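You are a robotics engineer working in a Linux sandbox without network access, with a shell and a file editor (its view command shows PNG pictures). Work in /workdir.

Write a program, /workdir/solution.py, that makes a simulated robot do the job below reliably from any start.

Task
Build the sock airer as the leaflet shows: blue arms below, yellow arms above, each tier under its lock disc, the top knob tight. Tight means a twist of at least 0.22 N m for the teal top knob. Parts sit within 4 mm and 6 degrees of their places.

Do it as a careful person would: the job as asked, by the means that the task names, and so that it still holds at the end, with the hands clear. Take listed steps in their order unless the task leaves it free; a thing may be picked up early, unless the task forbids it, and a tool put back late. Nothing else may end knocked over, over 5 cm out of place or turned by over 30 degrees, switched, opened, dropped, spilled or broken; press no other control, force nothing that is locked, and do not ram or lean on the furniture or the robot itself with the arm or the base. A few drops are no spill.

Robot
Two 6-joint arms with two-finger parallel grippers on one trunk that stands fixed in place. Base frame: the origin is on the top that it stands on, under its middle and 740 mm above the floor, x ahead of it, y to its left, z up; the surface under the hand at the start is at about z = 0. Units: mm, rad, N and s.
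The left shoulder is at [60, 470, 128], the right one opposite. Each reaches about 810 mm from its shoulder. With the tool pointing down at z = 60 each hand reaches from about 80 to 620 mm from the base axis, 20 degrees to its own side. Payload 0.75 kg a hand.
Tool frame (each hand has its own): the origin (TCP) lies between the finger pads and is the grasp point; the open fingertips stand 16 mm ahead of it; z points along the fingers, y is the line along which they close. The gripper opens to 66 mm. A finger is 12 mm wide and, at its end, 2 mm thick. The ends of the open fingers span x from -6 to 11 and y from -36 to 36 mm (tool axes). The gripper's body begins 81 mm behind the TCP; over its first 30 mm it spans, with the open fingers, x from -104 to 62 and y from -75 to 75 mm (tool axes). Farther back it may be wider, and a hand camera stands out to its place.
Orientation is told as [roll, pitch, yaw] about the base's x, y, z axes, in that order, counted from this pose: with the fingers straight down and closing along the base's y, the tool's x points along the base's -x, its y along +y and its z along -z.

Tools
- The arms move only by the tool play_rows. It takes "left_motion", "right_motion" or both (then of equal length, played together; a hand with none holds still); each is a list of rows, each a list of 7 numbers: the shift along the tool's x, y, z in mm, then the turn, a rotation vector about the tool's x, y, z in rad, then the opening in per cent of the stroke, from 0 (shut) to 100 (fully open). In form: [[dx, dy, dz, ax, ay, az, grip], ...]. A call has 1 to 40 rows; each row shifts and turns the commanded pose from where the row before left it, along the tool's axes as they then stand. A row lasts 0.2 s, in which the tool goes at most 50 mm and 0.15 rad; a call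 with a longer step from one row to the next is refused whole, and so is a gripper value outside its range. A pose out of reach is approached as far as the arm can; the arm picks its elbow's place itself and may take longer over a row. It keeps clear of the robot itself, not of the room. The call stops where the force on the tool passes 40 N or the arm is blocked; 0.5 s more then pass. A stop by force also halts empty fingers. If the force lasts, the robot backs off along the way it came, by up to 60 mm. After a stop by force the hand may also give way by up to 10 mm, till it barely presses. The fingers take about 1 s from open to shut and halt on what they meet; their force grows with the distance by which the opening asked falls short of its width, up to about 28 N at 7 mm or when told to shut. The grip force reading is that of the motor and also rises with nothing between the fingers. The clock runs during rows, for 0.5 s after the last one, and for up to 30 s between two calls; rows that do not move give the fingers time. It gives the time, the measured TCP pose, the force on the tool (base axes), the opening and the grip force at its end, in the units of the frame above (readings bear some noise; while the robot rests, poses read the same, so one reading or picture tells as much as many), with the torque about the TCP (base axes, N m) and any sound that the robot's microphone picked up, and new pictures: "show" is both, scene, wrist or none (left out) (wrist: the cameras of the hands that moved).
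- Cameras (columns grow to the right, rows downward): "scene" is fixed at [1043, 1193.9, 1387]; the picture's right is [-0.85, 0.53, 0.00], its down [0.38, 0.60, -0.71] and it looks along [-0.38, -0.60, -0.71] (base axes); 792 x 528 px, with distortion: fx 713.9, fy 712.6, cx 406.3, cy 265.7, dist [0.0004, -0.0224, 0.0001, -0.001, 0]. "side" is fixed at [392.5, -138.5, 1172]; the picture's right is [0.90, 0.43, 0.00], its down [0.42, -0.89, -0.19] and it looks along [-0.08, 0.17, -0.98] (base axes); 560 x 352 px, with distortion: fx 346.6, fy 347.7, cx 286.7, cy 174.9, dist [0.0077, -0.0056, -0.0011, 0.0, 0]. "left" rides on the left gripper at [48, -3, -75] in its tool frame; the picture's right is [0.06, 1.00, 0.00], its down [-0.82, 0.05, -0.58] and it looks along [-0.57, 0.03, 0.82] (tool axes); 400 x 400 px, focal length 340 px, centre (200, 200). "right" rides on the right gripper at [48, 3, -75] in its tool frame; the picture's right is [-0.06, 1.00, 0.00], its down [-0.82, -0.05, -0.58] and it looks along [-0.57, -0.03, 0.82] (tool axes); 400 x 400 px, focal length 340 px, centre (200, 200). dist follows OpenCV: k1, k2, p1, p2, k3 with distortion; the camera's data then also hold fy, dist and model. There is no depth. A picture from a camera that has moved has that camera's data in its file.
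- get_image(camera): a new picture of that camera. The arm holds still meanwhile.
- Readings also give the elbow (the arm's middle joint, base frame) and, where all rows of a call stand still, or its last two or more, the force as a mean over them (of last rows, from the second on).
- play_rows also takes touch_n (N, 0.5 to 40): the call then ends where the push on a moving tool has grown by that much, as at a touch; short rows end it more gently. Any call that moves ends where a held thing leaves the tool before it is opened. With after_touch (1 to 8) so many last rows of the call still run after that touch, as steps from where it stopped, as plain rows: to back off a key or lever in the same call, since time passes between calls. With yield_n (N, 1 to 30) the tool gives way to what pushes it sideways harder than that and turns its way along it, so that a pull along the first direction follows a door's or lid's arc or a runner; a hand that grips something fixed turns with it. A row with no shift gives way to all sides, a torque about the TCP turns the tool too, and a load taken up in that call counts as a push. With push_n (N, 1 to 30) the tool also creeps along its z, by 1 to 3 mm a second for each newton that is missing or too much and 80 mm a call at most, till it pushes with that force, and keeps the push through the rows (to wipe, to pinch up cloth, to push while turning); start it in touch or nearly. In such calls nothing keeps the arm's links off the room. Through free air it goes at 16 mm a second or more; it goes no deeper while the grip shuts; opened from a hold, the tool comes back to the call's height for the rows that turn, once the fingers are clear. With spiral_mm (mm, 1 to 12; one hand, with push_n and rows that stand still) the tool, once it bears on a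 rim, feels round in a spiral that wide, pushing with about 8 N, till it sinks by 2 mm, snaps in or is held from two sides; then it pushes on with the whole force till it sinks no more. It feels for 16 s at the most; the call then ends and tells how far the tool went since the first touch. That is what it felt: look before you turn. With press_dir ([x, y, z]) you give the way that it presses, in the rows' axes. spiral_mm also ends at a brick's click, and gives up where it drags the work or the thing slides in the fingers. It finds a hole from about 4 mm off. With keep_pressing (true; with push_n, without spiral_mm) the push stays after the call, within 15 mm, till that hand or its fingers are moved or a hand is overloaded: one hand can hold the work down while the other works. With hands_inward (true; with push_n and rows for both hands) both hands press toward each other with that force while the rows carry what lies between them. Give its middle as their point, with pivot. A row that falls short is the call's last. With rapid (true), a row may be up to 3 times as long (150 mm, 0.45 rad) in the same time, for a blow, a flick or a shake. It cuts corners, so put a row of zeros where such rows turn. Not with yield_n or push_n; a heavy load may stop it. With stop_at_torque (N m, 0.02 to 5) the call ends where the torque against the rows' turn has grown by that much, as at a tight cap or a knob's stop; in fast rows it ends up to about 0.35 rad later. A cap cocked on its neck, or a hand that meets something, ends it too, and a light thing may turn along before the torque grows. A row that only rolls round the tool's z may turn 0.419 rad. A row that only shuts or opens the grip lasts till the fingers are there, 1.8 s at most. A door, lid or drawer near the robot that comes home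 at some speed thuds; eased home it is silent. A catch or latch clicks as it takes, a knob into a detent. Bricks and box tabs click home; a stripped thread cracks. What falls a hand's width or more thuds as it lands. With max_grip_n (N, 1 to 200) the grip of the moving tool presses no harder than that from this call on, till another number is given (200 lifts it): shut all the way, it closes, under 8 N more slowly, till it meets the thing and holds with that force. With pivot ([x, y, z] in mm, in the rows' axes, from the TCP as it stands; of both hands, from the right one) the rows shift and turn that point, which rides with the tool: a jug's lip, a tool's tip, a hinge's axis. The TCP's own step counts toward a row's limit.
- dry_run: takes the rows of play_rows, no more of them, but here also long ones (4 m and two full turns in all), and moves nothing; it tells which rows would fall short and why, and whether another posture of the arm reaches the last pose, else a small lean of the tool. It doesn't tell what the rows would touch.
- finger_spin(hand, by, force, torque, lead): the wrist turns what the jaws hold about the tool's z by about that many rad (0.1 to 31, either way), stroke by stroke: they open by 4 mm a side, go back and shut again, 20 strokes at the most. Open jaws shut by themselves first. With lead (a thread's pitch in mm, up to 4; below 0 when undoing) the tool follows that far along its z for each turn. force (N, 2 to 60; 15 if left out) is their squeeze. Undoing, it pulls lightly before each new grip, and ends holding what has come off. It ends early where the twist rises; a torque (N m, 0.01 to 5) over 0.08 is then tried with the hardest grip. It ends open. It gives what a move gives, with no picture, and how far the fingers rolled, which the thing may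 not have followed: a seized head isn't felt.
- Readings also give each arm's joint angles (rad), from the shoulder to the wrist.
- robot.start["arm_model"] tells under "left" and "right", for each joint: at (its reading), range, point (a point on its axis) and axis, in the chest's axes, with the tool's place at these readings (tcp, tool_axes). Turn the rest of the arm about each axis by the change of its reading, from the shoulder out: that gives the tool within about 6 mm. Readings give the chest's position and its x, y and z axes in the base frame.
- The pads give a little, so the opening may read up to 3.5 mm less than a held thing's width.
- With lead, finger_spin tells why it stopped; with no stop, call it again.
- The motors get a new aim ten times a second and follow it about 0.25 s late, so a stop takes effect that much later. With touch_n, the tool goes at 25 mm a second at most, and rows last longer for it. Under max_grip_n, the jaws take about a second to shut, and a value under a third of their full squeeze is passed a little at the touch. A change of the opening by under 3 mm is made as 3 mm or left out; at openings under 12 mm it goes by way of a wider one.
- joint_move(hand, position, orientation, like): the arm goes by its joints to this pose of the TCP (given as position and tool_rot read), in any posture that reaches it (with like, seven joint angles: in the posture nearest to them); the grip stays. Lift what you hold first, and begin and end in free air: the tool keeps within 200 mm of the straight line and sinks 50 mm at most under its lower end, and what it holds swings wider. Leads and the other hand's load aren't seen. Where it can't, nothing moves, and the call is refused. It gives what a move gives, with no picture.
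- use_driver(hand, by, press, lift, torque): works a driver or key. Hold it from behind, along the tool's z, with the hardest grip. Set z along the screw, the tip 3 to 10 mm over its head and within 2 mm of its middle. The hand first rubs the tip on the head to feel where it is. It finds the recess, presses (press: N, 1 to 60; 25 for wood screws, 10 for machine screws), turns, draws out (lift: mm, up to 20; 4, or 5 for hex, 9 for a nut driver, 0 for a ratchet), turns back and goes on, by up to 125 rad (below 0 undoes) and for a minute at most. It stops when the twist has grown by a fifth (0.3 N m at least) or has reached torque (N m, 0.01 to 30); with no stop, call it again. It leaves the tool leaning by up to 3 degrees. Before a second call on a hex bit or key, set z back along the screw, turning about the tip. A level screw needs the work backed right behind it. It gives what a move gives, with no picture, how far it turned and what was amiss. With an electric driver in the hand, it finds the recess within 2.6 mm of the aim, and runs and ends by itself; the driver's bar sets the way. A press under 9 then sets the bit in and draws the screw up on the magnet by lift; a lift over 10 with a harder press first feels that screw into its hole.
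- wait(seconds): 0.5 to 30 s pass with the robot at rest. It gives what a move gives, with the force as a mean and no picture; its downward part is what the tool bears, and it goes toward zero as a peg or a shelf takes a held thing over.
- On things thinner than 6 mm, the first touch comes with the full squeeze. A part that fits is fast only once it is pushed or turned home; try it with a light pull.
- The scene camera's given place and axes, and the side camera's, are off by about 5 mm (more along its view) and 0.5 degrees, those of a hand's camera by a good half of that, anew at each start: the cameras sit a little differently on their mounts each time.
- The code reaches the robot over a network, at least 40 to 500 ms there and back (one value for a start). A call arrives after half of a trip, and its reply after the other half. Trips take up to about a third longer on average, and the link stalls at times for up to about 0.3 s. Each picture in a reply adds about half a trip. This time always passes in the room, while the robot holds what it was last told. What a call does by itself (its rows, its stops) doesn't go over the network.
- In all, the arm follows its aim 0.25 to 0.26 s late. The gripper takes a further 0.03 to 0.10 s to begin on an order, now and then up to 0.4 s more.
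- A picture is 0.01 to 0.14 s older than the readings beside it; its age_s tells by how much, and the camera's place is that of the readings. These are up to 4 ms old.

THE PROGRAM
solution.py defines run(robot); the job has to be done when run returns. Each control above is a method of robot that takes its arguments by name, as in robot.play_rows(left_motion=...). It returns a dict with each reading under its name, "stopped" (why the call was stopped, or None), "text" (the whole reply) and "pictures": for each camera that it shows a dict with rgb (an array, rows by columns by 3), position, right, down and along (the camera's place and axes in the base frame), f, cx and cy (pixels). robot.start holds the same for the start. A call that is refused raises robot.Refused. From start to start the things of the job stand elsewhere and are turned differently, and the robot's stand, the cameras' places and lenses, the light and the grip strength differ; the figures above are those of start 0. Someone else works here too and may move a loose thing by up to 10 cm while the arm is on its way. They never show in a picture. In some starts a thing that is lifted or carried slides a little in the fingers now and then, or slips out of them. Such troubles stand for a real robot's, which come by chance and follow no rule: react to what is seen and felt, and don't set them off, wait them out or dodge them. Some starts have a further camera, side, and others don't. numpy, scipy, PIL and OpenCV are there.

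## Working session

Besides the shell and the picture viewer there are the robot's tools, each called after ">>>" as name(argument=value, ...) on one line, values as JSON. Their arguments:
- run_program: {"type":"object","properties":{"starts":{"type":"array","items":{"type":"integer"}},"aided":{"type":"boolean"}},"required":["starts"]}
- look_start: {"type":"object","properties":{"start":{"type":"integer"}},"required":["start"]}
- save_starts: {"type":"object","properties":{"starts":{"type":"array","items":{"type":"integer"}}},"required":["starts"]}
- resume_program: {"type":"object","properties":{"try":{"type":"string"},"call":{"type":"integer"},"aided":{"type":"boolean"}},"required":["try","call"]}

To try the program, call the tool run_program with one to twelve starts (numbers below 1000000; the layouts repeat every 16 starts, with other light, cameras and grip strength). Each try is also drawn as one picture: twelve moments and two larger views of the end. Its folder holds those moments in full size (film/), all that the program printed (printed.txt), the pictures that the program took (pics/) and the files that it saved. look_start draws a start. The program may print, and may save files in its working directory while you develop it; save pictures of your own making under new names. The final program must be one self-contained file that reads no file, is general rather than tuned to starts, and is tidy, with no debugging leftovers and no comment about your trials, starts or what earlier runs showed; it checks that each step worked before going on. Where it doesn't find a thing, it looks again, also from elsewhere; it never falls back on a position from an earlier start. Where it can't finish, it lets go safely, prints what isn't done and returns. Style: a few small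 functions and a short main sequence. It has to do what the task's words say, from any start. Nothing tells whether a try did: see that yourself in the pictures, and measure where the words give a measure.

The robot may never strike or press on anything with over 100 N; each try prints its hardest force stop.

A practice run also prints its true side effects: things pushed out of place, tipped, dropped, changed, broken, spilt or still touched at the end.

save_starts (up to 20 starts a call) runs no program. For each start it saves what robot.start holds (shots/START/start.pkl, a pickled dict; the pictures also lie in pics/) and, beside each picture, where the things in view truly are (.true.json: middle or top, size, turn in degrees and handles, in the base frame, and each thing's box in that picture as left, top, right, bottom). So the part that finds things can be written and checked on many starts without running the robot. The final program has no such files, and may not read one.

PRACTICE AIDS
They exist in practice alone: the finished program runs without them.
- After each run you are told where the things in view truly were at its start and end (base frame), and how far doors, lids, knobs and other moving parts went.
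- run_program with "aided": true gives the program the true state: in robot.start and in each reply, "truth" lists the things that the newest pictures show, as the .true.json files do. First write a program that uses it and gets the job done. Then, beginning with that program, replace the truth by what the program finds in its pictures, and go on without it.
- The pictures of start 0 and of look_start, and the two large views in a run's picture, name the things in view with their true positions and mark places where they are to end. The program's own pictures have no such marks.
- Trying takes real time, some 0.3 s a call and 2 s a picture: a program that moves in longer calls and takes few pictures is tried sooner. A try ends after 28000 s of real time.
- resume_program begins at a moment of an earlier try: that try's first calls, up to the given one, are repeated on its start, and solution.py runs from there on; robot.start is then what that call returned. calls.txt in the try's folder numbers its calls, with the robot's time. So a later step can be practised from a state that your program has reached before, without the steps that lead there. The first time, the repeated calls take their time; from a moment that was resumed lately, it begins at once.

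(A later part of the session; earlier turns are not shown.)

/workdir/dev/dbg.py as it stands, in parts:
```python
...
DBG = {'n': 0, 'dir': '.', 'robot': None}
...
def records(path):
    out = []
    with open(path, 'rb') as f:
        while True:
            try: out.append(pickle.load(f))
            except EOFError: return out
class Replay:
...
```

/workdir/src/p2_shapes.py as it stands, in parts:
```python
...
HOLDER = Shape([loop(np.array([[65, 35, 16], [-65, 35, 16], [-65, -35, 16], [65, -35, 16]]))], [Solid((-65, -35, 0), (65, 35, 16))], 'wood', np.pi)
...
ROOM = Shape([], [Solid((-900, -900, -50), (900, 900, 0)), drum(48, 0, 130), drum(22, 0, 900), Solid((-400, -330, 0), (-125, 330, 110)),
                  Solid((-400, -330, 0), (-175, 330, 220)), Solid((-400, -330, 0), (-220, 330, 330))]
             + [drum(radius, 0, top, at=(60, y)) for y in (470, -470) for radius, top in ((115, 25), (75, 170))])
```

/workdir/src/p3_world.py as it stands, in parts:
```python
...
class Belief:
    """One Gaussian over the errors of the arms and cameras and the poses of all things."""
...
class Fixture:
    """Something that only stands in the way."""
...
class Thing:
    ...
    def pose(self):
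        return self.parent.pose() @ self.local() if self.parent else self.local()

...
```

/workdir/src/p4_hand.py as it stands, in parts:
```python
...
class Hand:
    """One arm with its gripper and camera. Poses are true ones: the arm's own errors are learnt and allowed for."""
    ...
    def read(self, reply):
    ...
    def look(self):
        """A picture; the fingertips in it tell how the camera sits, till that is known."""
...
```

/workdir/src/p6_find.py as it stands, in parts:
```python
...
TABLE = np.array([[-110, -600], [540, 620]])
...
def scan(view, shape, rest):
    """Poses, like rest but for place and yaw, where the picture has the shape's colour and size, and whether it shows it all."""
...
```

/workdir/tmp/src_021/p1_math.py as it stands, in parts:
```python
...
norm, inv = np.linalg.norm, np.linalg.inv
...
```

```bash
cd /workdir; cat src/p7_skills.py
```

```text
# ---------------------------------------------------------------- taking and placing

PAD = np.array([3, 0, 12.0])
RISE = 45
TWIST = 0.36
LEANS = np.array([-30, -20, -10, 0, 10, 20, 30, 40, 50]) * DEG


def raised(T, height):
    T = np.array(T)
    T[..., 2, 3] += height
    return T


def copies(shape):
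    """The turns that leave a shape as it was."""
    return np.array([pose(turn=angle * Z) for angle in np.arange(0, 6.28, shape.period or 15 * DEG)])


def grasps(shape):
    """Ways to hold a shape: the tool's poses in its frame, and what each costs."""
    arm = shape.period > np.pi
    yaws = (np.pi, 0) if arm else np.arange(4) * 15 * DEG if shape is HUB else (SIXTH / 2,)
    poses, costs = [], []
    for out, yaw, lean in itertools.product((16, 24, 34, 46, 60) if arm else (0,), yaws, LEANS):
        height = shape.grip if arm else max(shape.grip, 1.2 + 4.5 * np.cos(lean) + 5.1 * abs(np.sin(lean)))
        poses.append(pose((out, 0, height), tool_turn(yaw, lean)) @ pose(-PAD))
        costs.append(2 * (lean - 0.15) ** 2 + out / 40 + 0.4 * (arm and yaw == 0))
    return np.array(poses), np.array(costs)


def opening_for(shape):
    return min(66, shape.width + 18)


def ease(hand, part, T, heights, opening, least, skip=()):
    """For each grasp: the least strain of holding the part at T and above it, and the turn of the part that gives it."""
    turns, poses = copies(part.shape), grasps(part.shape)[0]
    tools = (T @ turns[:, None] @ poses).reshape(-1, 4, 4)
    cost = np.zeros(len(tools))
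    for height in heights:
        ok = np.isfinite(cost)
        cost[ok] += strain(hand, raised(tools[ok], height), opening, least, skip=(part, *skip), load=False) / len(heights)
    cost = cost.reshape(len(turns), -1)
    if part.shape is KNOB and T[2, 3] > 100:
        cost = sum(np.roll(cost, k, 0) for k in range(-2, 3)) / 3
    return cost.min(0), turns[cost.argmin(0)]


def plan(hands, part, goal, depth):
    """The best hand and grasp for taking a part to a goal, with their cost and the turn of the goal that goes with them."""
    poses, costs = grasps(part.shape)
    plans = []
    for hand in hands:
        at_start, start_turns = ease(hand, part, part.pose(), (5, RISE), opening_for(part.shape), 3)
        at_goal, goal_turns = ease(hand, part, goal, (5, depth + 20), min(66, part.shape.width + 8), 2)
        k = np.argmin(total := costs + at_start + at_goal + CHANCE.uniform(0, 0.6 * part.failures, len(costs)))
        plans.append((total[k], hand, start_turns[k] @ poses[k], goal_turns[k] @ inv(start_turns[k])))
    return min(plans, key=lambda plan: plan[0])


def confirm(view, part, doubt, wide, about=np.eye(4)):
    """Measures a part that should be in view, with a wider search if it does not fit at once."""
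    for more in (doubt, wide):
        part.loosen(more, about)
        if view.see([part], 0.4 if part.shape is KNOB else 0.55):
            return True
    return False


def grab(hand, part, grasp):
    """Looks at a part from close by and grips it."""
    turns = part.shape.period > 0
    hand.opening = 66
    travel(hand, raised(part.pose() @ grasp, 60))
    wide = spread([4, 4, 0.3], [0.3, 0.3, 15 if part.shape.period == SIXTH else 3 * turns])
    for height, doubt in ((28, wide), (14, wide / 5)):
        if not confirm(hand.look(), part, doubt, wide):
            raise Trouble('the %s is not where it was' % part.name)
        hand.opening = opening_for(part.shape)
        hand.reach(raised(part.pose() @ grasp, height), 1.5)
    hand.reach(part.pose() @ grasp, 1.3, 8, PAD, 1)
    show(hand, 'at grasp', part.pose() @ grasp)
    hand.grip(0)
    if abs(hand.width - part.shape.width) > 3:
        raise Trouble('the fingers missed the %s' % part.name)
    part.hold, part.home = grasp @ pose(PAD), (part.local(), part.parent)
    miss = inv(hand.pose() @ pose(PAD)) @ part.pose() @ part.hold
    part.put(pose(PAD + miss[:3, 3] * [1, 0, 1], turn_of(miss) * Y) @ inv(part.hold), spread([0.7, 0.3, 0.7], [0.4, 0.5, 0.7]), hand, part.hold)
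    hand.held = part


def lift(hand):
    hand.glide(raised(hand.pose(), RISE), 15)
    show(hand, 'lifted')
    check_hold(hand, hand.look())


def check_hold(hand, view):
    """Measures how the held part sits between the fingers."""
    part, was = hand.held, hand.held.local()
    if abs(hand.width - part.shape.width) > 3.5 or not confirm(view, part, spread([0.3, 0, 0.3], [0, 0.2, 0]), spread([5, 0.5, 5], [0.5, 8, 1]), part.hold):
        raise Trouble('lost hold of the ' + part.name)
    d = inv(was @ part.hold) @ part.local() @ part.hold; note('HOLD', part.name, d[:3, 3], turn_of(d) / DEG)


def peek(hand, T, thing):
    """A picture from a pose near T at which the held part hides little of the thing."""
    part, yaw = hand.held, np.arctan2(T[1, 0], T[0, 0])
    shifts = np.array(list(itertools.product(np.arange(-60, 31, 10), np.arange(-50, 51, 10), (0, 20, 45, 80))), float)
    poses = np.array([moved(T, shift) for shift in shifts @ spin(2, yaw).T])
    eyes, points = poses @ hand.camera.local(), apply(thing.pose(), thing.shape.edges[-1][:, :3])
    shown = clear_of(hand.camera.cover(hand.fingers()), hand.camera.project(points, eyes))
    back, wider = inv(poses @ part.local()), points + 2 * unit((points - thing.place()) * [1, 1, 0])
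    shown &= ~part.shape.hides(apply(back, wider), (back @ eyes)[:, None, :3, 3])
    cost = strain(hand, poses, hand.width, 6) + 5 * (1 - shown.mean(1)) + norm(shifts, axis=1) / 60
    if np.isinf(cost.min()):
        raise Trouble('no place to look from')
    note('peek', shifts[cost.argmin()], shown.mean(1)[cost.argmin()])
    travel(hand, poses[cost.argmin()])
    return hand.look()


def let_go(hand, rise):
    hand.held = None
    hand.grip(min(66, hand.width + 9))
    hand.glide(raised(hand.pose(), rise), 12)


def lower(hand, goal, depth):
    """Lowers the held part from above its guides, wriggling where it sticks; returns how far above the goal it has stopped."""
    back, tip = inv(hand.held.local()), apply(hand.held.local(), hand.held.shape.skin.min(0) * Z * (hand.held.shape.period > np.pi) / 2)

    def height():
        return hand.miss(goal @ back, tip)[2]

    for level in (depth + 14, depth + 8, depth + 3):
        hand.reach(raised(goal, level) @ back, 0.6 if level < depth + 5 else 3, 6, tip)
        note('   level', level, hand.miss(raised(goal, level) @ back, tip))
    wriggles = 0
    while level > -3 and wriggles < 3:
        level = max(min(level, height()) - (8 if level > depth - 14 else 20), -3)
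        hand.glide(raised(goal, level) @ back, 5)
        note('   level %.1f' % level, hand.miss(raised(goal, level) @ back, tip), hand.force)
        while height() > max(level + 4.5, 3) and wriggles < 3:
            wriggles, level, angles = wriggles + 1, height() - 6, np.linspace(0, 4 * np.pi, 17)[1:]
            swing = np.sin(angles / 4) * (0.8 + 0.7 * wriggles)
            hand.follow([moved(goal, [s * np.cos(a), s * np.sin(a), level], s * np.sin(1.5 * a) * 2 * DEG * Z) @ back for a, s in zip(angles, swing)])
            note('   WRIGGLE %.1f' % level, hand.miss(raised(goal, level) @ back, tip), hand.force)
    return height()


def guides_of(base):
    """The base and its nearest neighbours, which help to tell where it is."""
    return [base] + [thing for thing in base.belief.things if thing is base.parent or thing.parent is base and thing.shape.period < np.pi][-2:]


def insert(hand, base, seat, depth):
    """Puts the held part onto its seat on the base; the two first meet at this depth above the seat."""
    part, guides = hand.held, guides_of(base)
    for attempt in range(4):
        above = raised(base.pose() @ seat, depth + 20) @ inv(part.local())
        view = peek(hand, above, guides[0])
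        check_hold(hand, view)
        if not confirm(view, guides[0], spread([0.3, 0.3, 0.1], [0.2, 0.2, 0.5]), spread([3, 3, 0.5], [0.5, 0.5, 8])):
            raise Trouble('cannot see the ' + guides[0].name)
        view.see(guides[1:], 0.6)
        travel(hand, raised(base.pose() @ seat, depth + 20) @ inv(part.local()))
        left = lower(hand, base.pose() @ seat, depth)
        if left < 3:
            break
        hand.glide(raised(hand.pose(), depth + 20 - left), 6)
    else:
        raise Trouble('the %s does not go in' % part.name)
    note('SEATED', part.name, left, attempt)


def release(hand, base, seat, depth):
    """Lets go of a part on its seat, and looks whether it has stayed there."""
    part, arm = hand.held, hand.held.shape.period > np.pi
    hand.look().see([part])
    droop = pose(9 * X, 4 * DEG * Y) @ pose(-9 * X) if arm else np.eye(4)
    part.put(seat @ droop, spread([0.5, 0.5, 0.7], [0.5, 1.5 if arm else 0.5, 2 * (part.shape.period > 0)]), base)
    let_go(hand, max(depth + 10, 50))
    hand.look().see([part] + guides_of(base))
    d = inv(seat) @ part.local(); note('RESULT', part.name, d[:3, 3], turn_of(d) / DEG)


def swing(hand, goal):
    """The angles between which the hand can turn the held part about its axis at the goal."""
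    ends, skip = [], [thing for thing in hand.belief.things if thing.shape in (DISC, SHORT_POLE)]
    for angles in np.outer([1, -1], np.arange(25)) * 5 * DEG:
        poses = np.array([goal @ pose(turn=angle * Z) @ inv(hand.held.local()) for angle in angles])
        ends.append(angles[np.cumprod(strain(hand, poses, 44, 2, skip=skip, load=False)[1:] < 1.3).sum()])
    return ends


def screw(hand, goal):
    """Turns the knob down its thread, stroke by stroke, until it bears the twist."""
    back, (first, last), turned, idle = inv(hand.held.local()), swing(hand, goal), 0, []

    def turn(start, end, height, **options):
        angles = np.linspace(start, end, 2 + int(abs(end - start) / (5 * DEG)))[1:]
        return hand.follow([raised(goal, height) @ pose(turn=angle * Z) @ back for angle in angles], **options)

    note('swing', first / DEG, last / DEG)
    last += 12 * DEG
    turn(0, first, 3)
    while turned < 20 * np.pi and first - last > 20 * DEG:
        height = max(0, 6 - 0.2 * turned)
        stopped = turn(first, last, height - 1, learn=0.2, stop_at_torque=0.25)
        angle = yaw_of(inv(goal) @ hand.held.pose())
        turned += max(first - angle, 0.2)
        note('stroke', turned / DEG, stopped, hand.miss(raised(goal, height) @ back, PAD), hand.force, hand.torque, hand.width)
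        idle.append(hand.torque[2])
        for step in range(1, 13) if stopped or idle[-1] > np.median(idle) + 0.12 else ():
            turn(angle, angle - step * DEG, height)
            note('   wring', step, yaw_of(inv(goal) @ hand.held.pose()) / DEG, hand.torque)
            if hand.torque[2] > np.median(idle) + TWIST:
                if turned < 5 * np.pi:
                    raise Trouble('the knob jams on its thread')
                angle = yaw_of(inv(goal) @ hand.held.pose())
                turn(angle, angle + 18 * DEG, height)
                note('   eased', yaw_of(inv(goal) @ hand.held.pose()) / DEG, hand.torque)
                turn(angle + 18 * DEG, angle + 13 * DEG, height)
                return
        hand.grip(44)
        turn(angle, first, height, learn=0.4)
        hand.grip(0)
        if abs(hand.width - KNOB.width) > 3.5:
            raise Trouble('lost hold of the knob')
    raise Trouble('the knob does not get tight')


def leave(hand, height):
    """Lets go of a part that stands on the table, or this much above it."""
    part, here = hand.held, hand.held.pose()
    part.put(pose((*here[:2, 3], height), yaw_of(here) * Z), spread([2, 2, 0.3], [0.2, 0.2, 5 * (part.shape.period > 0)]))
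    let_go(hand, RISE)
    if not confirm(hand.look(), part, spread(0, 0), spread([5, 5, 0.3], [0.3, 0.3, 15 * (part.shape.period > 0)])):
        raise Trouble('the %s is not where it was put' % part.name)


def set_down(hand, T):
    back = inv(hand.held.local())
    travel(hand, raised(T, 40) @ back)
    for level in (16, 5):
        hand.reach(raised(T, level) @ back, 1.5, 8, PAD, 0.5)
    hand.glide(raised(T, -2) @ back, 4)
    show(hand, 'set down', T @ back)
    leave(hand, T[2, 3])


def pick(hands, part, goal, depth):
    """Grips the part so that it can go to the goal; returns the hand and the turn of the goal that suits it."""
    for hand in hands:
        if not hand.aim_known:
            park(hand)
    cost, hand, grasp, turn = plan(hands, part, goal, depth)
    note('PLAN', part.name, hand.side, cost, grasp[:3, 3], np.arccos(-grasp[2, 2]) / DEG, grasp[:3, 0])
    if np.isinf(cost):
        raise Trouble('no way to move the ' + part.name)
    grab(hand, part, grasp)
    return hand, turn


def move(hands, part, goal):
    hand, turn = pick(hands, part, goal, 20)
    lift(hand)
    set_down(hand, goal @ turn)


def slide(hands, part, goal):
    """Slides a part that is too heavy to carry over the table, bearing a little of its weight."""
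    hand, _ = pick(hands, part, goal, 20)
    aim = raised(hand.pose(), 4)
    for _ in range(12):
        shift, turn = (goal[:3, 3] - part.place()) * [1, 1, 0], wrap(yaw_of(goal) - yaw_of(part.pose()), part.shape.period)
        share = min(0.8, 20 / (norm(shift) + 1), 0.15 / (abs(turn) + 0.01))
        if norm(shift) < 5 and abs(turn) < 1.5 * DEG or gap(aim, hand.pose())[0] > 45:
            break
        last, aim = aim, moved(aim, share * shift, share * turn * Z)
        hand.follow([between(last, aim, k / 5) for k in range(1, 6)])
        show(hand, 'slid', aim)
    hand.glide(raised(hand.pose(), 1))
    show(hand, 'eased')
    leave(hand, 0)


def mount(hands, part, base, seat, depth):
    hand, turn = pick(hands, part, base.pose() @ seat, depth)
    lift(hand)
    if part.shape is KNOB:
        insert(hand, base, raised(seat @ turn, 5), depth - 5)
        screw(hand, base.pose() @ seat @ turn)
    else:
        insert(hand, base, seat @ turn, depth)
    release(hand, base, seat @ turn, depth)
```

```bash
cd /workdir; cat dev/ex12.py dev/dbg.py dev/ck.sh dev/build.sh dev/summ.py dev/resurvey.py; ls dev runs | head -100
```

```text
def run(robot):
    robot=Recorder(robot); t0=time.process_time()
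    try:
        if CK: hands,kit,done=restore(CK,robot)
        else: hands,kit=survey(robot); done=-1; checkpoint((hands,kit,done))
        if done<0 and LAST>=0:
            prepare(hands,kit); done=0; checkpoint((hands,kit,done)); tshow('foot')
        for s in itertools.islice(leaflet(hands,kit),max(done,0),max(LAST,0)):
            persist(mount,hands,kit,*s); done+=1; checkpoint((hands,kit,done))
        for h in hands: park(h)
        note('DONE')
    except Trouble as e: print(e); note('FAILED',e)
    note('cpu',time.process_time()-t0)

# ---- development hooks
import pickle, os, time, zlib
np.set_printoptions(precision=2, suppress=True, linewidth=200)
DBG = {'n': 0, 'dir': '.', 'robot': None}
def note(*a):
    with open(os.path.join(DBG['dir'], 'notes.txt'), 'a') as f: print('[%d]' % (DBG['robot'].n if DBG['robot'] else 0), *a, file=f)
class Recorder:
    def __init__(s, robot):
        s.r = robot; s.start = robot.start; s.Refused = robot.Refused; s.n = 0; s.truth = robot.start.get('truth'); DBG['robot'] = s
        s.dump(('start', {}, robot.start))
    def dump(s, item):
        if isinstance(s.r, Replay): return
        with open('rec.pkl', 'ab') as f: pickle.dump(item, f)
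    def __getattr__(s, name):
        if name.startswith('__'): raise AttributeError(name)
        def call(**kw):
            try: r = getattr(s.r, name)(**kw)
            except s.Refused as e:
                s.dump((name, kw, 'REFUSED ' + str(e))); note('REFUSED', name, e); raise
            s.n += 1; s.dump((name, kw, r)); s.truth = r.get('truth', s.truth)
            extra = [l for l in r['text'].split('\n') if not l.startswith(('time_s', 'left_', 'right_', 'chest', 'taken', 'stops so far')) and 'joints allow' not in l]
            if extra: note('   >>', extra)
            return r
        return call
def records(path):
    out = []
    with open(path, 'rb') as f:
        while True:
            try: out.append(pickle.load(f))
            except EOFError: return out
class Replay:
    class Refused(Exception): pass
    def __init__(s, path): s.L = records(path); s.start = s.L[0][2]; s.i = 0
    def __getattr__(s, name):
        if name.startswith('__'): raise AttributeError(name)
        def call(**kw):
            s.i += 1
            if s.i >= len(s.L) or s.L[s.i][0] != name: raise SystemExit('replay ends at %d: %s' % (s.i, name))
            r = s.L[s.i][2]
            if isinstance(r, str): raise s.Refused(r)
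            return r
        return call
def overlay(v, things, k=2):
    im = cv2.resize(v.rgb[..., ::-1], None, fx=k, fy=k, interpolation=cv2.INTER_CUBIC)
    for b, c in things:
        for u in v.outline(b)[1]: cv2.circle(im, tuple(np.round(((u + 0.5) * k - 0.5) * 16).astype(int)), 13, c, -1, cv2.LINE_AA, 4)
    return im
_see = View.see
def see(v, things, *a, **k):
    things = list(things); before = [inv(v.camera.pose()) @ t.pose() for t in things]
    seen = _see(v, things, *a, **k)
    note('see', v.camera.name, *['%s%s(%.2f,%d,%.1fmm,%.1fd)' % ('' if t in seen else '!', t.name, *getattr(t, 'score', (0, 0)), gap(b, inv(v.camera.pose()) @ t.pose())[0], gap(b, inv(v.camera.pose()) @ t.pose())[1] / DEG) for t, b in zip(things, before) if getattr(t, 'score', (0, 0))[1] > 0])
    v.shown = getattr(v, 'shown', {}); v.shown.update({t: (0, 0, 255) if t in seen else (255, 0, 255) for t in things})
    v.tag = getattr(v, 'tag', DBG['robot'].n if DBG['robot'] else 0)
    cv2.imwrite(os.path.join(DBG['dir'], 'v%04d_%s.jpg' % (v.tag, v.camera.name)), overlay(v, v.shown.items()), [1, 85])
    return seen
View.see = see
def show(h, tag='', T=None):
    P = h.pose(); e = ''
    if T is not None: e = 'err %s %s' % (P[:3, 3] - T[:3, 3], turn_of(P @ inv(T)) / DEG)
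    note(tag, h.side, 't', h.reply['time_s'], P[:3, 3], e, 'F', h.force, 'T', h.torque, 'w', h.width)
def truth(name=None):
    return [t for t in DBG['robot'].truth or [] if name is None or name in t['name']]
def tshow(name):
    note('   truth', [(t['name'][:9], t['centre'], t['yaw'], t['tilt']) for t in truth(name)])
def down(yaw, tilt=0.):
    return pose(turn=yaw * Z)[:3, :3] @ pose(turn=-tilt * Y)[:3, :3] @ DOWN
import io
def _named(): return {k: v for k, v in globals().items() if isinstance(v, (Shape, type)) and k[0] != '_'}
def checkpoint(state):
    names = {id(v): k for k, v in _named().items()}
    class P(pickle.Pickler):
        def persistent_id(s, o): return 'robot' if o is DBG['robot'] else names.get(id(o))
    with open(os.path.join(DBG['dir'], 'ck%04d.pkl' % DBG['robot'].n), 'wb') as f: P(f).dump((DBG['robot'].n, state))
    note('CHECKPOINT')
def restore(path, robot=None):
    class U(pickle.Unpickler):
        def persistent_load(s, k): return robot if k == 'robot' else globals()[k]
    n, state = U(open(path, 'rb')).load()
    if robot is not None: robot.n = n
    return state
#!/bin/bash
# ck.sh exfile checkpoint|None extra
cd /workdir; bash dev/build.sh dbg.py $1
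if [ "$2" = None ]; then echo "CK=None" >> solution.py; else echo "CK='/workdir/runs/$2.pkl'" >> solution.py; fi
echo "$3" >> solution.py
#!/bin/bash
# build.sh extra files...
cd /workdir; cat src/p*.py > solution.py
for f in "$@"; do cat dev/$f >> solution.py; done
python3 -m py_compile solution.py
import sys,re,glob,numpy as np
for d in sorted(glob.glob('runs/%s_start*'%sys.argv[1]),key=lambda d:int(d.split('start')[1])):
    if len(sys.argv)>2 and d.split('start')[1] not in sys.argv[2:]: continue
    print('==',d)
    try: L=open(d+'/notes.txt').read().split('\n')
    except OSError: continue
    strokes=[l for l in L if '] stroke' in l]; wr=[l for l in L if 'wring' in l]
    for l in L:
        m=re.match(r'\[(\d+)\] (.*)',l)
        if not m: continue
        t=m[2]; show=False
        if t.startswith(('TROUBLE','FAILED','DONE','GONE','FOUND','REFUSED','cpu','EVENT')): show=True
        if t.startswith('   >>') and 'torque grew' not in t: show=True
        if t.startswith('SEATED'): w=t.split(); show=int(w[-1])>0 or float(w[-2])>2.2
        if t.startswith(('HOLD','RESULT')):
            v=np.array(re.findall(r'-?\d+\.\d*',t),float); show=np.linalg.norm(v[:3])>2.2 or np.linalg.norm(v[3:])>3.5
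        if show: print('  ',l[:170])
    print('   wriggles',sum('WRIGGLE' in l for l in L),'strokes',len(strokes),[l for l in L if 'swing' in l],strokes[-1][:24] if strokes else '',wr[-1] if wr else '')
exec(open('/workdir/dev/lib.py').read())
import json
def resurvey(run,nmax=99):
    L=records(f'{run}/rec.pkl'); rp=Replay(f'{run}/rec.pkl'); DBG['robot']=rp; rp.n=0
    B=Belief(); H={s:Hand(rp,B,s) for s in ('left','right')}; B.fixtures=[Fixture(ROOM)]
    kit={shape:[Thing(B,name,shape,np.eye(4),spread(0,0)) for _ in range(c)] for name,shape,c in KIT}; parts=sum(kit.values(),[])
    k=0
    for i,(name,kw,r) in enumerate(L[1:],1):
        if isinstance(r,str): continue
        rp.n=i
        if name=='get_image':
            rp.i=i-1; v=H[kw['camera']].look(); v.see([t for t in B.things if t.shape.colour]); discover(v,parts); k+=1
            if k>=nmax or (k>=12 and len(B.things)==len(parts)): break
        else:
            if max(abs(np.array(kw.get('left_motion',kw.get('right_motion',[[0]*6+[100]])))[:,6]-100))>1: break
            H[kw.get('hand') or ('left' if 'left_motion' in kw else 'right')].read(r)
    T=L[0][2].get('truth') or []
    a,b=[],[]
    for t in T:
        c=[p for p in B.things if p.name.split()[-1]==t['name'].split()[-1]]
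        if c:
            m=min((middle_of(p.shape,p.pose())[:2] for p in c),key=lambda m:norm(m-t['centre'][:2])); a.append(m); b.append(t['centre'][:2])
    a,b=np.array(a),np.array(b); za,zb=(x@[1,1j] for x in (a,b)); rot=np.sum((za-za.mean()).conj()*(zb-zb.mean())); rot/=abs(rot)
    res=abs((za-za.mean())*rot-(zb-zb.mean()))
    print(run,'views',k,'missing',[p.name for p in parts if p not in B.things],'off',(a-b).mean(0),'res',np.sort(res)[::-1][:5],np.median(res).round(1))
    for h in H.values(): print('    ',B.mean[h.index[:6]]/DEG,B.mean[h.index[6:9]])
open('/workdir/tmp/notes.txt','w')
for r in sys.argv[1:]: resurvey(r)
dev:
an30.py
an31.py
an32.py
an4.py
an4b.py
build.sh
cal1.py
cal2.py
cal3.py
cal4.py
ck.sh
crop.py
dbg.py
ex1.py
ex10.py
ex11.py
ex12.py
ex13.py
ex14.py
ex15.py
ex2.py
ex3.py
ex4.py
ex5.py
ex6.py
ex7.py
ex8.py
ex9.py
exbase.py
exlib.py
kin.py
lib.py
mont.py
nn.sh
ns.sh
plot.py
replay.py
resurvey.py
summ.py
tr.py
vis0.py

runs:
002_start13
003_start13
004_start13
005_start12
005_start3
005_start8
006_start3
006_start8
007_start13
008_start15
009_start0
009_start9
010_start0
010_start14
010_start15
010_start6
011_start1
011_start15
012_start1
012_start15
013_start1
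013_start15
014_start15
015_start15
016_start15
017_start15
018_start15
019_start14
019_start15
019_start4
019_start7
020_start12
020_start14
020_start2
020_start3
020_start4
020_start7
021_start15
022_start15
023_start15
024_start0
024_start1
024_start10
024_start11
024_start2
024_start3
024_start4
024_start5
024_start6
024_start7
024_start8
024_start9
```

```bash
cd /workdir; cat dev/mont.py dev/lib.py; grep -n "holder\|pole" runs/024_start9/notes.txt | cut -c1-200 | head -40; ls runs/024_start9 | head -70 | tr '\n' ' '
```

```text
import sys,cv2,numpy as np,os
def mont(files,out,cols=3,scale=1.0):
    ims=[cv2.imread(f) for f in files]
    ims=[cv2.resize(i,None,fx=scale,fy=scale,interpolation=cv2.INTER_CUBIC if scale>=1 else cv2.INTER_AREA) for i in ims]
    for i,f in zip(ims,files): cv2.putText(i,os.path.basename(f)[:-4],(3,12),0,0.45,(0,255,255),1)
    h=max(i.shape[0] for i in ims); w=max(i.shape[1] for i in ims)
    rows=-(-len(ims)//cols); M=np.zeros((rows*h,min(cols,len(ims))*w,3),np.uint8)
    for k,i in enumerate(ims): M[k//cols*h:k//cols*h+i.shape[0],k%cols*w:k%cols*w+i.shape[1]]=i
    cv2.imwrite(out,M)
if __name__=='__main__': mont(sys.argv[3:],'/workdir/tmp/a.png',int(sys.argv[1]),float(sys.argv[2]))
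import glob,sys,pickle,os
for f in sorted(glob.glob('/workdir/src/p*.py'))+['/workdir/dev/dbg.py']: exec(compile(open(f).read(),f,'exec'))
DBG['dir']='/workdir/tmp'
def rect(v,T,xr,yr,k=6,grid=10):
    """rectify onto plane T (x right, y up)"""
    xs=np.arange(xr[0],xr[1],1/k); ys=np.arange(yr[1],yr[0],-1/k)
    P=np.stack([*np.meshgrid(xs,ys),np.zeros((len(ys),len(xs)))],-1)
    u=v.project(apply(T,P),v.camera.pose()).astype(np.float32)
    im=cv2.remap(v.rgb[...,::-1].copy(),u[...,0],u[...,1],cv2.INTER_CUBIC)
    for x in range(int(np.ceil(xr[0]/grid))*grid,int(xr[1]),grid):
        c=int(round((x-xr[0])*k)); im[::4,c]=(0,255,255); cv2.putText(im,str(x),(c+1,10),0,0.35,(0,255,255),1)
    for y in range(int(np.ceil(yr[0]/grid))*grid,int(yr[1]),grid):
        c=min(int(round((yr[1]-y)*k)),len(im)-1); im[c,::4]=(0,255,255); cv2.putText(im,str(y),(1,c-2),0,0.35,(0,255,255),1)
    return im
def load_views_old(run):
    L=records(f'{run}/rec.pkl'); rp=Replay(f'{run}/rec.pkl')
    B=Belief(); H={s:Hand(rp,B,s) for s in ('left','right')}
    m,c=pickle.load(open(f'{run}/belief.pkl','rb')); n=len(B.mean); B.mean=m[:n]
    names=sorted(os.path.basename(f)[:-4] for f in glob.glob(f'{run}/pics/*.png'))[4:]
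    views={}
    for i,(name,kw,r) in enumerate(L[1:]):
        if isinstance(r,str): continue
        if name!='get_image':
            for h in H.values(): h.motors=None; h.read(r)
        else:
            s=kw['camera']; cam=Thing.__new__(Thing); P=H[s].camera.pose(); cam.pose=(lambda P:lambda:P)(P); cam.belief=B; cam.name=s
            v=View(r['pictures'][s],cam); v.hands={k:h.pose() for k,h in H.items()}; v.truth=r.get('truth'); v.width=H[s].width
            views[int(names[len(views)][:3])]=v
    return views
def side_plane(v,c):
    d=np.r_[(np.array(c)-v.camera.pose()[:3,3])[:2],0]; d=unit(d); x=np.cross(d,Z)
    return axes_pose(c,x,Z,-d)
def ring_scan(views,centres,rr,zz,k=8):
    out=[]
    for v,c in zip(views,centres):
        gx,gy=(cv2.Sobel(v.image,-1,*d) for d in ((1,0),(0,1))); m=finger_mask(v.rgb)
        S=np.zeros((len(zz),len(rr))); eye=v.camera.pose()
        for i,z in enumerate(zz):
            E=np.stack([ring(r,z,90) for r in rr]); P=E[...,:3]+c
            u=v.project(P,eye); a=unit(v.project(P+0.1*E[...,3:],eye)-u)
            g=norm(v.sample(u,gx)*a[...,1:]-v.sample(u,gy)*a[...,:1],axis=2)
            ok=((u>2)&(u<397)).all(-1)&(v.sample(u,m.astype(np.float32))<.1)
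            S[i]=(np.sqrt(g)*ok).sum(1)/(ok.sum(1)+5)
        out.append(S)
    return out
def peaks(S,rr,zz,n=8):
    from scipy.ndimage import maximum_filter
    idx=np.argwhere(S==maximum_filter(S,7)); idx=sorted(idx,key=lambda p:-S[tuple(p)])[:n]
    return [(round(rr[j],2),round(zz[i],2),round(S[i,j],1)) for i,j in idx]
11:[9] see left pole holder(0.60,135,5.4mm,1.8d)
12:[9] see left !short pole(0.14,38,0.0mm,0.0d)
14:[9] see left pole holder(0.53,143,1.1mm,0.9d)
15:[9] see left !short pole(0.08,75,0.0mm,0.0d)
16:[9] see left !long pole(0.15,36,0.0mm,0.0d) !short pole(0.26,23,0.0mm,0.0d)
20:[12] see left !pole holder(0.47,146,0.0mm,0.0d)
21:[12] see left pole holder(0.61,120,9.9mm,0.5d)
22:[12] see left !long pole(0.11,81,0.0mm,0.0d) !short pole(0.17,31,0.0mm,0.0d)
23:[12] see left !short pole(0.09,100,0.0mm,0.0d)
24:[12] see left pole holder(0.51,149,12.3mm,2.5d)
25:[12] see left !long pole(0.36,82,0.0mm,0.0d) !short pole(0.09,99,0.0mm,0.0d)
26:[12] see left !long pole(0.15,116,0.0mm,0.0d) !short pole(0.30,80,0.0mm,0.0d)
27:[12] see left pole holder(0.63,107,12.1mm,0.9d)
28:[12] see left !short pole(0.21,70,0.0mm,0.0d)
29:[12] see left !long pole(0.33,40,0.0mm,0.0d)
31:[14] see left !pole holder(0.41,96,0.0mm,0.0d)
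36:[16] see left pole holder(0.59,138,12.2mm,2.3d)
37:[16] see left !long pole(0.34,130,0.0mm,0.0d) !short pole(0.09,97,0.0mm,0.0d)
38:[16] see left !long pole(0.10,102,0.0mm,0.0d) !short pole(0.32,96,0.0mm,0.0d)
39:[16] see left !pole holder(0.47,148,0.0mm,0.0d)
50:[28] see right pole holder(0.61,119,5.7mm,0.0d)
51:[28] see right !short pole(0.14,66,0.0mm,0.0d)
52:[28] see right !long pole(0.00,29,0.0mm,0.0d) !short pole(0.25,43,0.0mm,0.0d)
53:[28] see right !pole holder(0.50,135,0.0mm,0.0d)
55:[30] see right pole holder(0.60,105,22.2mm,1.0d)
56:[30] see right !short pole(0.22,60,0.0mm,0.0d)
57:[30] see right !long pole(0.22,39,0.0mm,0.0d)
69:[45] see right pole holder(0.64,139,10.3mm,0.3d)
70:[45] see right !long pole(0.19,127,0.0mm,0.0d) !short pole(0.11,93,0.0mm,0.0d)
71:[45] see right !long pole(0.14,125,0.0mm,0.0d) !short pole(0.11,92,0.0mm,0.0d)
73:[47] see right pole holder(0.61,149,9.6mm,0.4d)
74:[47] see right !long pole(0.12,130,0.0mm,0.0d) !short pole(0.15,88,0.0mm,0.0d)
75:[47] see right !long pole(0.18,137,0.0mm,0.0d) !short pole(0.11,92,0.0mm,0.0d)
77:[49] see right pole holder(0.55,148,6.5mm,0.1d)
78:[49] see right !long pole(0.18,128,0.0mm,0.0d) !short pole(0.09,99,0.0mm,0.0d)
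79:[49] see right !long pole(0.08,109,0.0mm,0.0d) !short pole(0.13,84,0.0mm,0.0d)
83:[56] see left pole holder(0.52,147,7.1mm,0.4d)
84:[56] see left !long pole(0.09,85,0.0mm,0.0d) !short pole(0.16,89,0.0mm,0.0d)
85:[56] see left !long pole(0.12,105,0.0mm,0.0d) !short pole(0.08,101,0.0mm,0.0d)
87:[58] see left !pole holder(0.19,110,0.0mm,0.0d)
calls.txt film film.png notes.txt pics printed.txt rec.pkl solution.py v0006_left.jpg v0009_left.jpg v0012_left.jpg v0014_left.jpg v0016_left.jpg v0019_left.jpg v0022_right.jpg v0025_right.jpg v0028_right.jpg v0030_right.jpg v0032_right.jpg v0035_right.jpg v0037_right.jpg v0040_left.jpg v0042_left.jpg v0045_right.jpg v0047_right.jpg v0049_right.jpg v0051_right.jpg v0053_right.jpg v0056_left.jpg v0058_left.jpg v0060_left.jpg v0063_right.jpg v0066_left.jpg v0068_left.jpg v0071_right.jpg v0074_left.jpg v0076_left.jpg v0079_right.jpg v0082_left.jpg v0084_left.jpg v0086_left.jpg v0088_left.jpg v0090_left.jpg v0092_left.jpg v0094_left.jpg v0096_left.jpg v0098_left.jpg v0100_left.jpg v0102_left.jpg v0104_left.jpg 
```

```bash
cd /workdir/runs/024_start9; python3 ../../dev/mont.py 4 0.45 v0006_left.jpg v0009_left.jpg v0012_left.jpg v0014_left.jpg v0016_left.jpg v0019_left.jpg v0040_left.jpg v0042_left.jpg v0056_left.jpg v0058_left.jpg v0060_left.jpg v0066_left.jpg
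```

```text
(no output)
```

View /workdir/tmp/a.png

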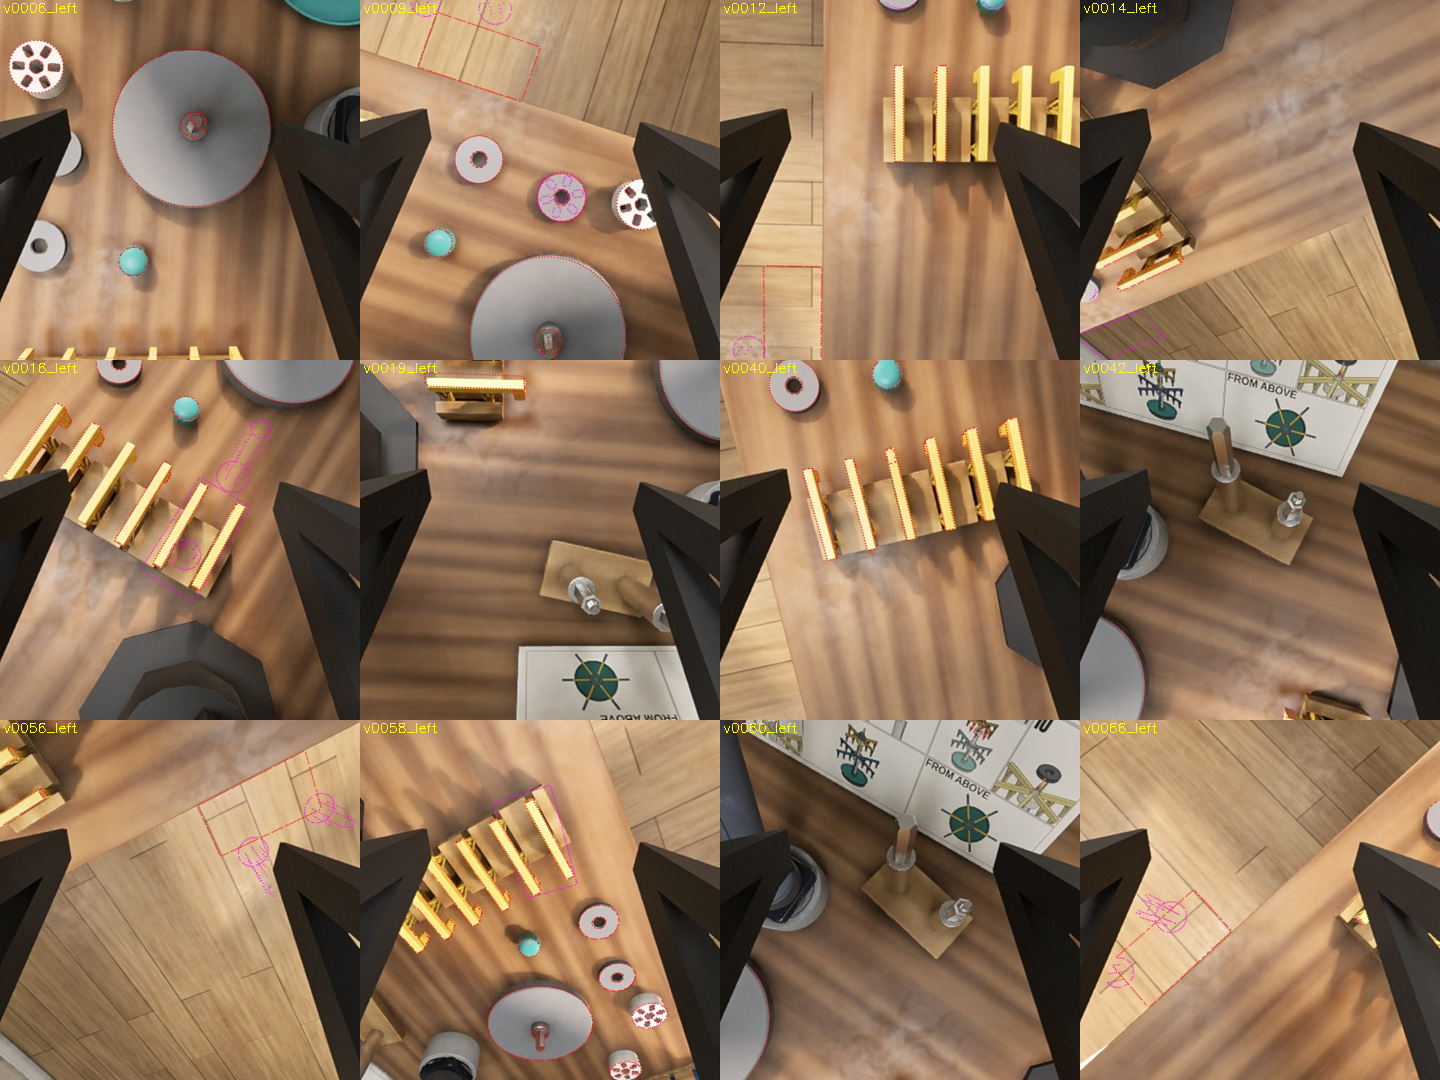

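View /workdir/runs/024_start9/pics/000_scene.png

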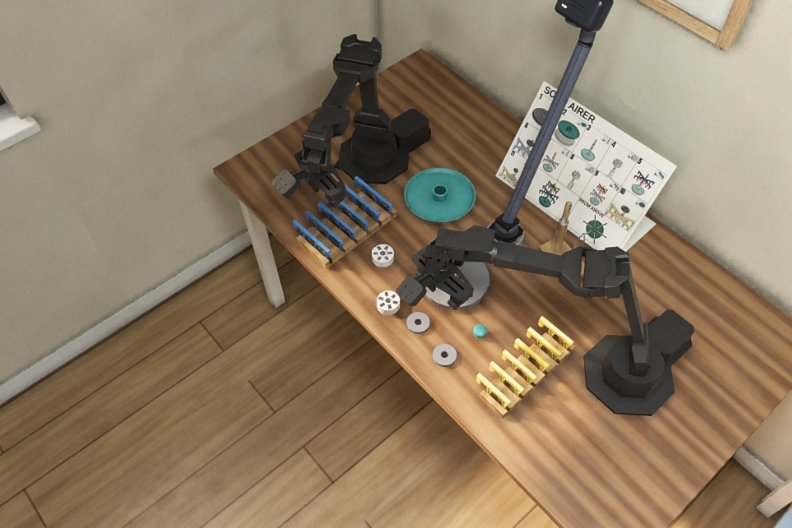

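```bash
cd /workdir; cat > tmp/t1.py <<'E'
exec(open('/workdir/dev/lib.py').read())
def views(run,nmax=99):
    L=records(f'{run}/rec.pkl'); rp=Replay(f'{run}/rec.pkl'); DBG['robot']=rp; rp.n=0
    B=Belief(); H={s:Hand(rp,B,s) for s in ('left','right')}; B.fixtures=[Fixture(ROOM)]
    for i,(name,kw,r) in enumerate(L[1:],1):
        if isinstance(r,str): continue
        rp.n=i
        if i>nmax: break
        if name=='get_image':
            rp.i=i-1; yield i,H[kw['camera']].look()
        else: H[kw.get('hand') or ('left' if 'left_motion' in kw else 'right')].read(r)
E
cat > tmp/t2.py <<'E'
exec(open('/workdir/tmp/t1.py').read())
for i,v in views('runs/024_start9',61):
    if i in (19,42,60):
        for lo in (-110,-180):
            TABLE[0,0]=lo
            print(i,lo,[(round(float(s),2),T[:2,3].round(),w) for s,T,w in scan(v,HOLDER,pose())][:3])
E
python3 tmp/t2.py; python3 - <<'E'
import glob,json,numpy as np
for f in sorted(glob.glob('/workdir/shots/*/pics/*scene.true.json'),key=lambda f:int(f.split('/')[3]))[:16]:
    T=json.load(open(f)); T=T if isinstance(T,list) else T.get('things',T)
    print(f.split('/')[3],[(t['name'][:6],[round(x) for x in t['centre'][:2]]) for t in T if 'arm' not in t['name']])
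E
```

```text
19 -110 [(0.68, array([-94., 136.]), np.False_)]
19 -180 [(0.72, array([-96., 138.]), np.True_), (0.49, array([-106.,   88.]), np.False_)]
42 -110 [(0.67, array([-80., 130.]), np.False_), (0.46, array([-84., 102.]), np.False_)]
42 -180 [(0.67, array([-80., 130.]), np.True_), (0.49, array([-86., 104.]), np.True_)]
60 -110 [(0.67, array([-80., 130.]), np.False_)]
60 -180 [(0.68, array([-82., 130.]), np.True_)]
0 [('airer ', [220, 150]), ('teal d', [47, -190]), ('long a', [8, 246]), ('white ', [310, -6]), ('grey l', [147, 331]), ('short ', [-20, 311]), ('white ', [455, 133])]
1 [('airer ', [179, 46]), ('teal d', [19, -203]), ('long a', [6, 212]), ('white ', [396, 1]), ('grey l', [157, 233]), ('short ', [43, 272]), ('white ', [385, 109])]
2 [('airer ', [176, 24]), ('teal d', [81, -254]), ('long a', [79, 231]), ('white ', [452, -123]), ('grey l', [264, -171]), ('short ', [59, 298]), ('white ', [490, 13])]
3 [('airer ', [222, 1]), ('teal d', [-1, -184]), ('long a', [-16, 110]), ('white ', [375, -45]), ('grey l', [365, 53]), ('short ', [2, 178]), ('white ', [378, 150])]
4 [('airer ', [252, -30]), ('teal d', [-34, -266]), ('long a', [-25, 230]), ('white ', [427, -36]), ('grey l', [248, 134]), ('short ', [15, 288]), ('white ', [419, 151])]
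5 [('airer ', [233, 62]), ('teal d', [38, -234]), ('long a', [75, 166]), ('white ', [410, -62]), ('grey l', [388, 123]), ('short ', [42, 228]), ('white ', [221, -91])]
6 [('airer ', [247, 58]), ('teal d', [-19, -225]), ('long a', [14, 248]), ('white ', [339, -107]), ('grey l', [414, 10]), ('short ', [-14, 312]), ('white ', [160, 247])]
7 [('airer ', [220, 50]), ('teal d', [49, -245]), ('long a', [107, 235]), ('white ', [436, -52]), ('grey l', [388, 81]), ('short ', [95, 304]), ('white ', [354, -100])]
8 [('airer ', [197, 31]), ('teal d', [26, -220]), ('long a', [13, 143]), ('white ', [411, -113]), ('grey l', [408, -7]), ('short ', [14, 213]), ('white ', [400, 112])]
9 [('airer ', [185, 2]), ('teal d', [19, -232]), ('long a', [-82, 112]), ('white ', [276, -175]), ('grey l', [340, 35]), ('short ', [-69, 181]), ('white ', [360, -55])]
10 [('airer ', [186, 79]), ('teal d', [50, -187]), ('long a', [0, 231]), ('white ', [392, -124]), ('grey l', [258, -130]), ('short ', [-30, 294]), ('white ', [432, 159])]
11 [('airer ', [229, 24]), ('teal d', [46, -206]), ('long a', [40, 185]), ('white ', [411, 187]), ('grey l', [401, -54]), ('short ', [60, 252]), ('white ', [419, 50])]
12 [('airer ', [198, -8]), ('teal d', [23, -256]), ('long a', [106, 208]), ('white ', [353, -86]), ('grey l', [282, 149]), ('short ', [80, 272]), ('white ', [401, 102])]
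13 [('airer ', [216, 84]), ('teal d', [56, -196]), ('long a', [3, 232]), ('white ', [334, -153]), ('grey l', [229, -67]), ('short ', [-13, 301]), ('white ', [387, -13])]
14 [('airer ', [220, -50]), ('teal d', [34, -264]), ('long a', [41, 182]), ('white ', [367, -127]), ('grey l', [241, 100]), ('short ', [13, 246]), ('white ', [453, 6])]
15 [('airer ', [184, 75]), ('teal d', [62, -250]), ('long a', [-2, 226]), ('white ', [309, -110]), ('grey l', [409, 196]), ('short ', [-10, 295]), ('white ', [356, 82])]
```

```bash
cd /workdir; cat dev/tr.py; cat > tmp/t3.py <<'E'
exec(open('/workdir/dev/lib.py').read())
for s in range(12):
    L=records(f'runs/024_start{s}/rec.pkl'); last={}; out=[]
    for i,(name,kw,r) in enumerate(L):
        if isinstance(r,str) or not r.get('truth'): continue
        for t in r['truth']:
            c=np.array(t['centre']); n=t['name']
            if n in last and norm(c-last[n][0])>20 and abs(c[2]-last[n][0][2])<1.5 and c[2]<110 and 'arm' not in n:
                out.append((n,last[n][1],i,L[last[n][1]][2]['time_s'],r['time_s'],last[n][0].round(),c.round()))
            last[n]=(c,i)
    print(s,*[ '\n    '+str(o) for o in out[:8]])
E
python3 tmp/t3.py 2>&1 | cut -c1-200 | head -70
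```

```text
import sys,pickle,numpy as np
# truth changes: tr.py run a b [threshold]
L=[]
with open('/workdir/runs/%s/rec.pkl'%sys.argv[1],'rb') as f:
    while True:
        try: L.append(pickle.load(f))
        except EOFError: break
L=[x for x in L if not isinstance(x[2],str)]
a,b=int(sys.argv[2]),int(sys.argv[3]); th=float(sys.argv[4]) if len(sys.argv)>4 else 2; last={}
for i,(n,kw,r) in enumerate(L):
    T=r.get('truth') or []
    if len(T)<16: continue
    for k,t in enumerate(T):
        v=np.r_[t['centre'],t['yaw'],t['tilt']]; key=(k,t['name'])
        if key in last and a<=i<=b and (abs(v-last[key])>=th).any(): print(i,k,t['name'],last[key],'->',v)
        if key not in last or (abs(v-last[key])>=th).any(): last[key]=v
Traceback (most recent call last):
  File "/workdir/tmp/t3.py", line 9, in <module>
    out.append((n,last[n][1],i,L[last[n][1]][2]['time_s'],r['time_s'],last[n][0].round(),c.round()))
                                                          ~^^^^^^^^^^
KeyError: 'time_s'
```

```bash
cd /workdir; grep -E "site|PLAN|FOOT|TROUBLE|FAILED" runs/024_start3/notes.txt | cut -c1-200
```

```text
[63] site [217.02   1.5 ] -1 [ 1.2  0.1  0.   1.   1.   0.9  0.6  0.6  1.   0.4  2.2 12.   2.7 12.   0.9  1.4] 38.04470059053807
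[63] site [175. -40.] 30 [ 0.9  0.1  0.1  0.8  0.7  0.8  0.6  0.6  0.9  0.5  2.7  2.9 12.  12.  12.   1.2] 48.84567336310544
[63] site [175. -10.] 30 [0.9 0.1 0.  0.9 0.8 0.7 0.6 0.6 0.9 0.4 3.2 3.1 2.6 2.1 1.  1.1] 19.189868753091073
[63] site [175.  20.] 30 [ 1.2  0.1  0.   1.   1.   1.   0.7  0.6  0.9  0.3 12.  12.   2.4  1.5  0.8  1. ] 36.58238928229512
[63] site [175.  50.] 30 [ 1.2  0.1  0.   1.3  1.1  1.4  0.8  0.9  1.   0.2 12.  12.   2.1  1.2  0.7  0.9] 36.90857326045001
[63] site [175.  80.] 30 [ 1.2  0.1  0.   1.7  1.4  2.   1.3  1.5  1.1  0.2  3.3 12.   2.2  1.1  0.7  0.8] 30.732705689902325
[63] site [205. -40.] 30 [ 0.9  0.1  0.1  0.8  0.8  0.7  0.7  0.7  0.7  0.7  1.9  3.4 12.  12.   1.2  1.1] 37.651994019533404
[63] site [205. -10.] 30 [ 1.2  0.1  0.1  0.9  0.9  0.7  0.6  0.6  0.8  0.6  1.6  3.1 12.  12.   0.9  0.9] 37.13736539871521
[63] site [205.  20.] 30 [ 1.2  0.1  0.   1.1  1.1  1.1  0.7  0.6  0.8  0.3  1.5 12.  12.   2.1  0.7  0.8] 36.3702585554657
[63] site [205.  50.] 30 [1.2 0.1 0.  1.3 1.2 1.5 1.  0.7 0.9 0.2 3.4 1.3 3.6 1.6 0.7 0.8] 19.404367894176236
[63] site [205.  80.] 30 [1.2 0.2 0.  1.6 1.5 2.6 2.  0.8 0.9 0.2 3.1 1.8 3.1 1.3 0.7 0.7] 21.769937743792138
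[63] PLAN lock disc left 0.3800066278968456 [-4.87  1.3  17.81] 10.000000000000012 [ 0.95 -0.25  0.17]
[68] TROUBLE the lock disc is not where it was
[72] PLAN lock disc left 0.5816773994901558 [ 0.   3.  17.7] 0.0 [-0. -1.  0.]
[93] PLAN lock disc left 0.40360383399780475 [ 1.3  -4.87 17.81] 10.00000000000005 [-0.25  0.95  0.17]
[111] PLAN knob left 0.20304735335830684 [ 3.56 -3.56 21.3 ] 10.000000000000012 [-0.7   0.7   0.17]
[131] FOOT [216.77   1.4    0.22] -1.2070467154719615 [175. -10.   0.] 29.999999999999996
[131] PLAN foot right 0.008452555606155297 [-4.36 -2.52 56.3 ] 10.000000000000012 [0.85 0.49 0.17]
[150] FOOT [163.45  -9.1    0.02] -27.720356178988617 [175. -10.   0.] 29.999999999999996
[150] FOOT [163.45  -9.1    0.02] -27.720356178988617 [175. -10.   0.] 29.999999999999996
[150] PLAN dish right 0.12275412028106414 [-2.52  4.36 27.3 ] 10.000000000000012 [ 0.49 -0.85  0.17]
[179] PLAN long pole left 0.04055566940665821 [  0.     5.04 182.3 ] 10.000000000000012 [-0.   -0.98  0.17]
[210] PLAN hub right 0.10241729982280409 [ 2.52 -4.36 23.3 ] 10.000000000000012 [-0.49  0.85  0.17]
[238] PLAN blue arm right 0.8686907749501853 [19.  -0.  16.5] 0.0 [-1.  0.  0.]
[264] PLAN blue arm right 0.7921669127283454 [19.  -0.  16.5] 0.0 [-1.  0.  0.]
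[295] PLAN blue arm right 0.7755390474811232 [19.  -0.  16.5] 0.0 [-1.  0.  0.]
[322] PLAN blue arm right 0.6516565666707108 [21.04 -0.   15.8 ] 10.000000000000012 [-0.98  0.    0.17]
[350] PLAN blue arm right 0.6269761889685324 [21.04 -0.   15.8 ] 10.000000000000012 [-0.98  0.    0.17]
[373] PLAN blue arm right 0.8221182352632297 [22.92 -0.   14.75] 19.999999999999993 [-0.94  0.    0.34]
[401] PLAN lock disc left 0.4854984301686851 [ 6.92 -0.   17.42] 20.000000000000085 [-0.94  0.    0.34]
[431] PLAN short pole left 0.33637340450905473 [  7.45  -4.3  121.89] 29.99999999999999 [-0.75  0.43  0.5 ]
[461] PLAN hub left 0.4192176866649592 [ 6.08  6.08 20.89] 29.99999999999999 [-0.61 -0.61  0.5 ]
[492] PLAN yellow arm left inf [12.6   0.   16.39] 29.99999999999999 [-0.87  0.   -0.5 ]
[492] TROUBLE no way to move the yellow arm
[498] PLAN yellow arm left inf [12.6   0.   16.39] 29.99999999999999 [-0.87  0.   -0.5 ]
[498] TROUBLE no way to move the yellow arm
[506] PLAN yellow arm left inf [12.6   0.   16.39] 29.99999999999999 [-0.87  0.   -0.5 ]
[506] TROUBLE no way to move the yellow arm
[514] PLAN yellow arm left inf [12.6   0.   16.39] 29.99999999999999 [-0.87  0.   -0.5 ]
[514] TROUBLE no way to move the yellow arm
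[522] PLAN yellow arm left inf [12.6   0.   16.39] 29.99999999999999 [-0.87  0.   -0.5 ]
[522] TROUBLE no way to move the yellow arm
[522] FAILED no way to move the yellow arm
```

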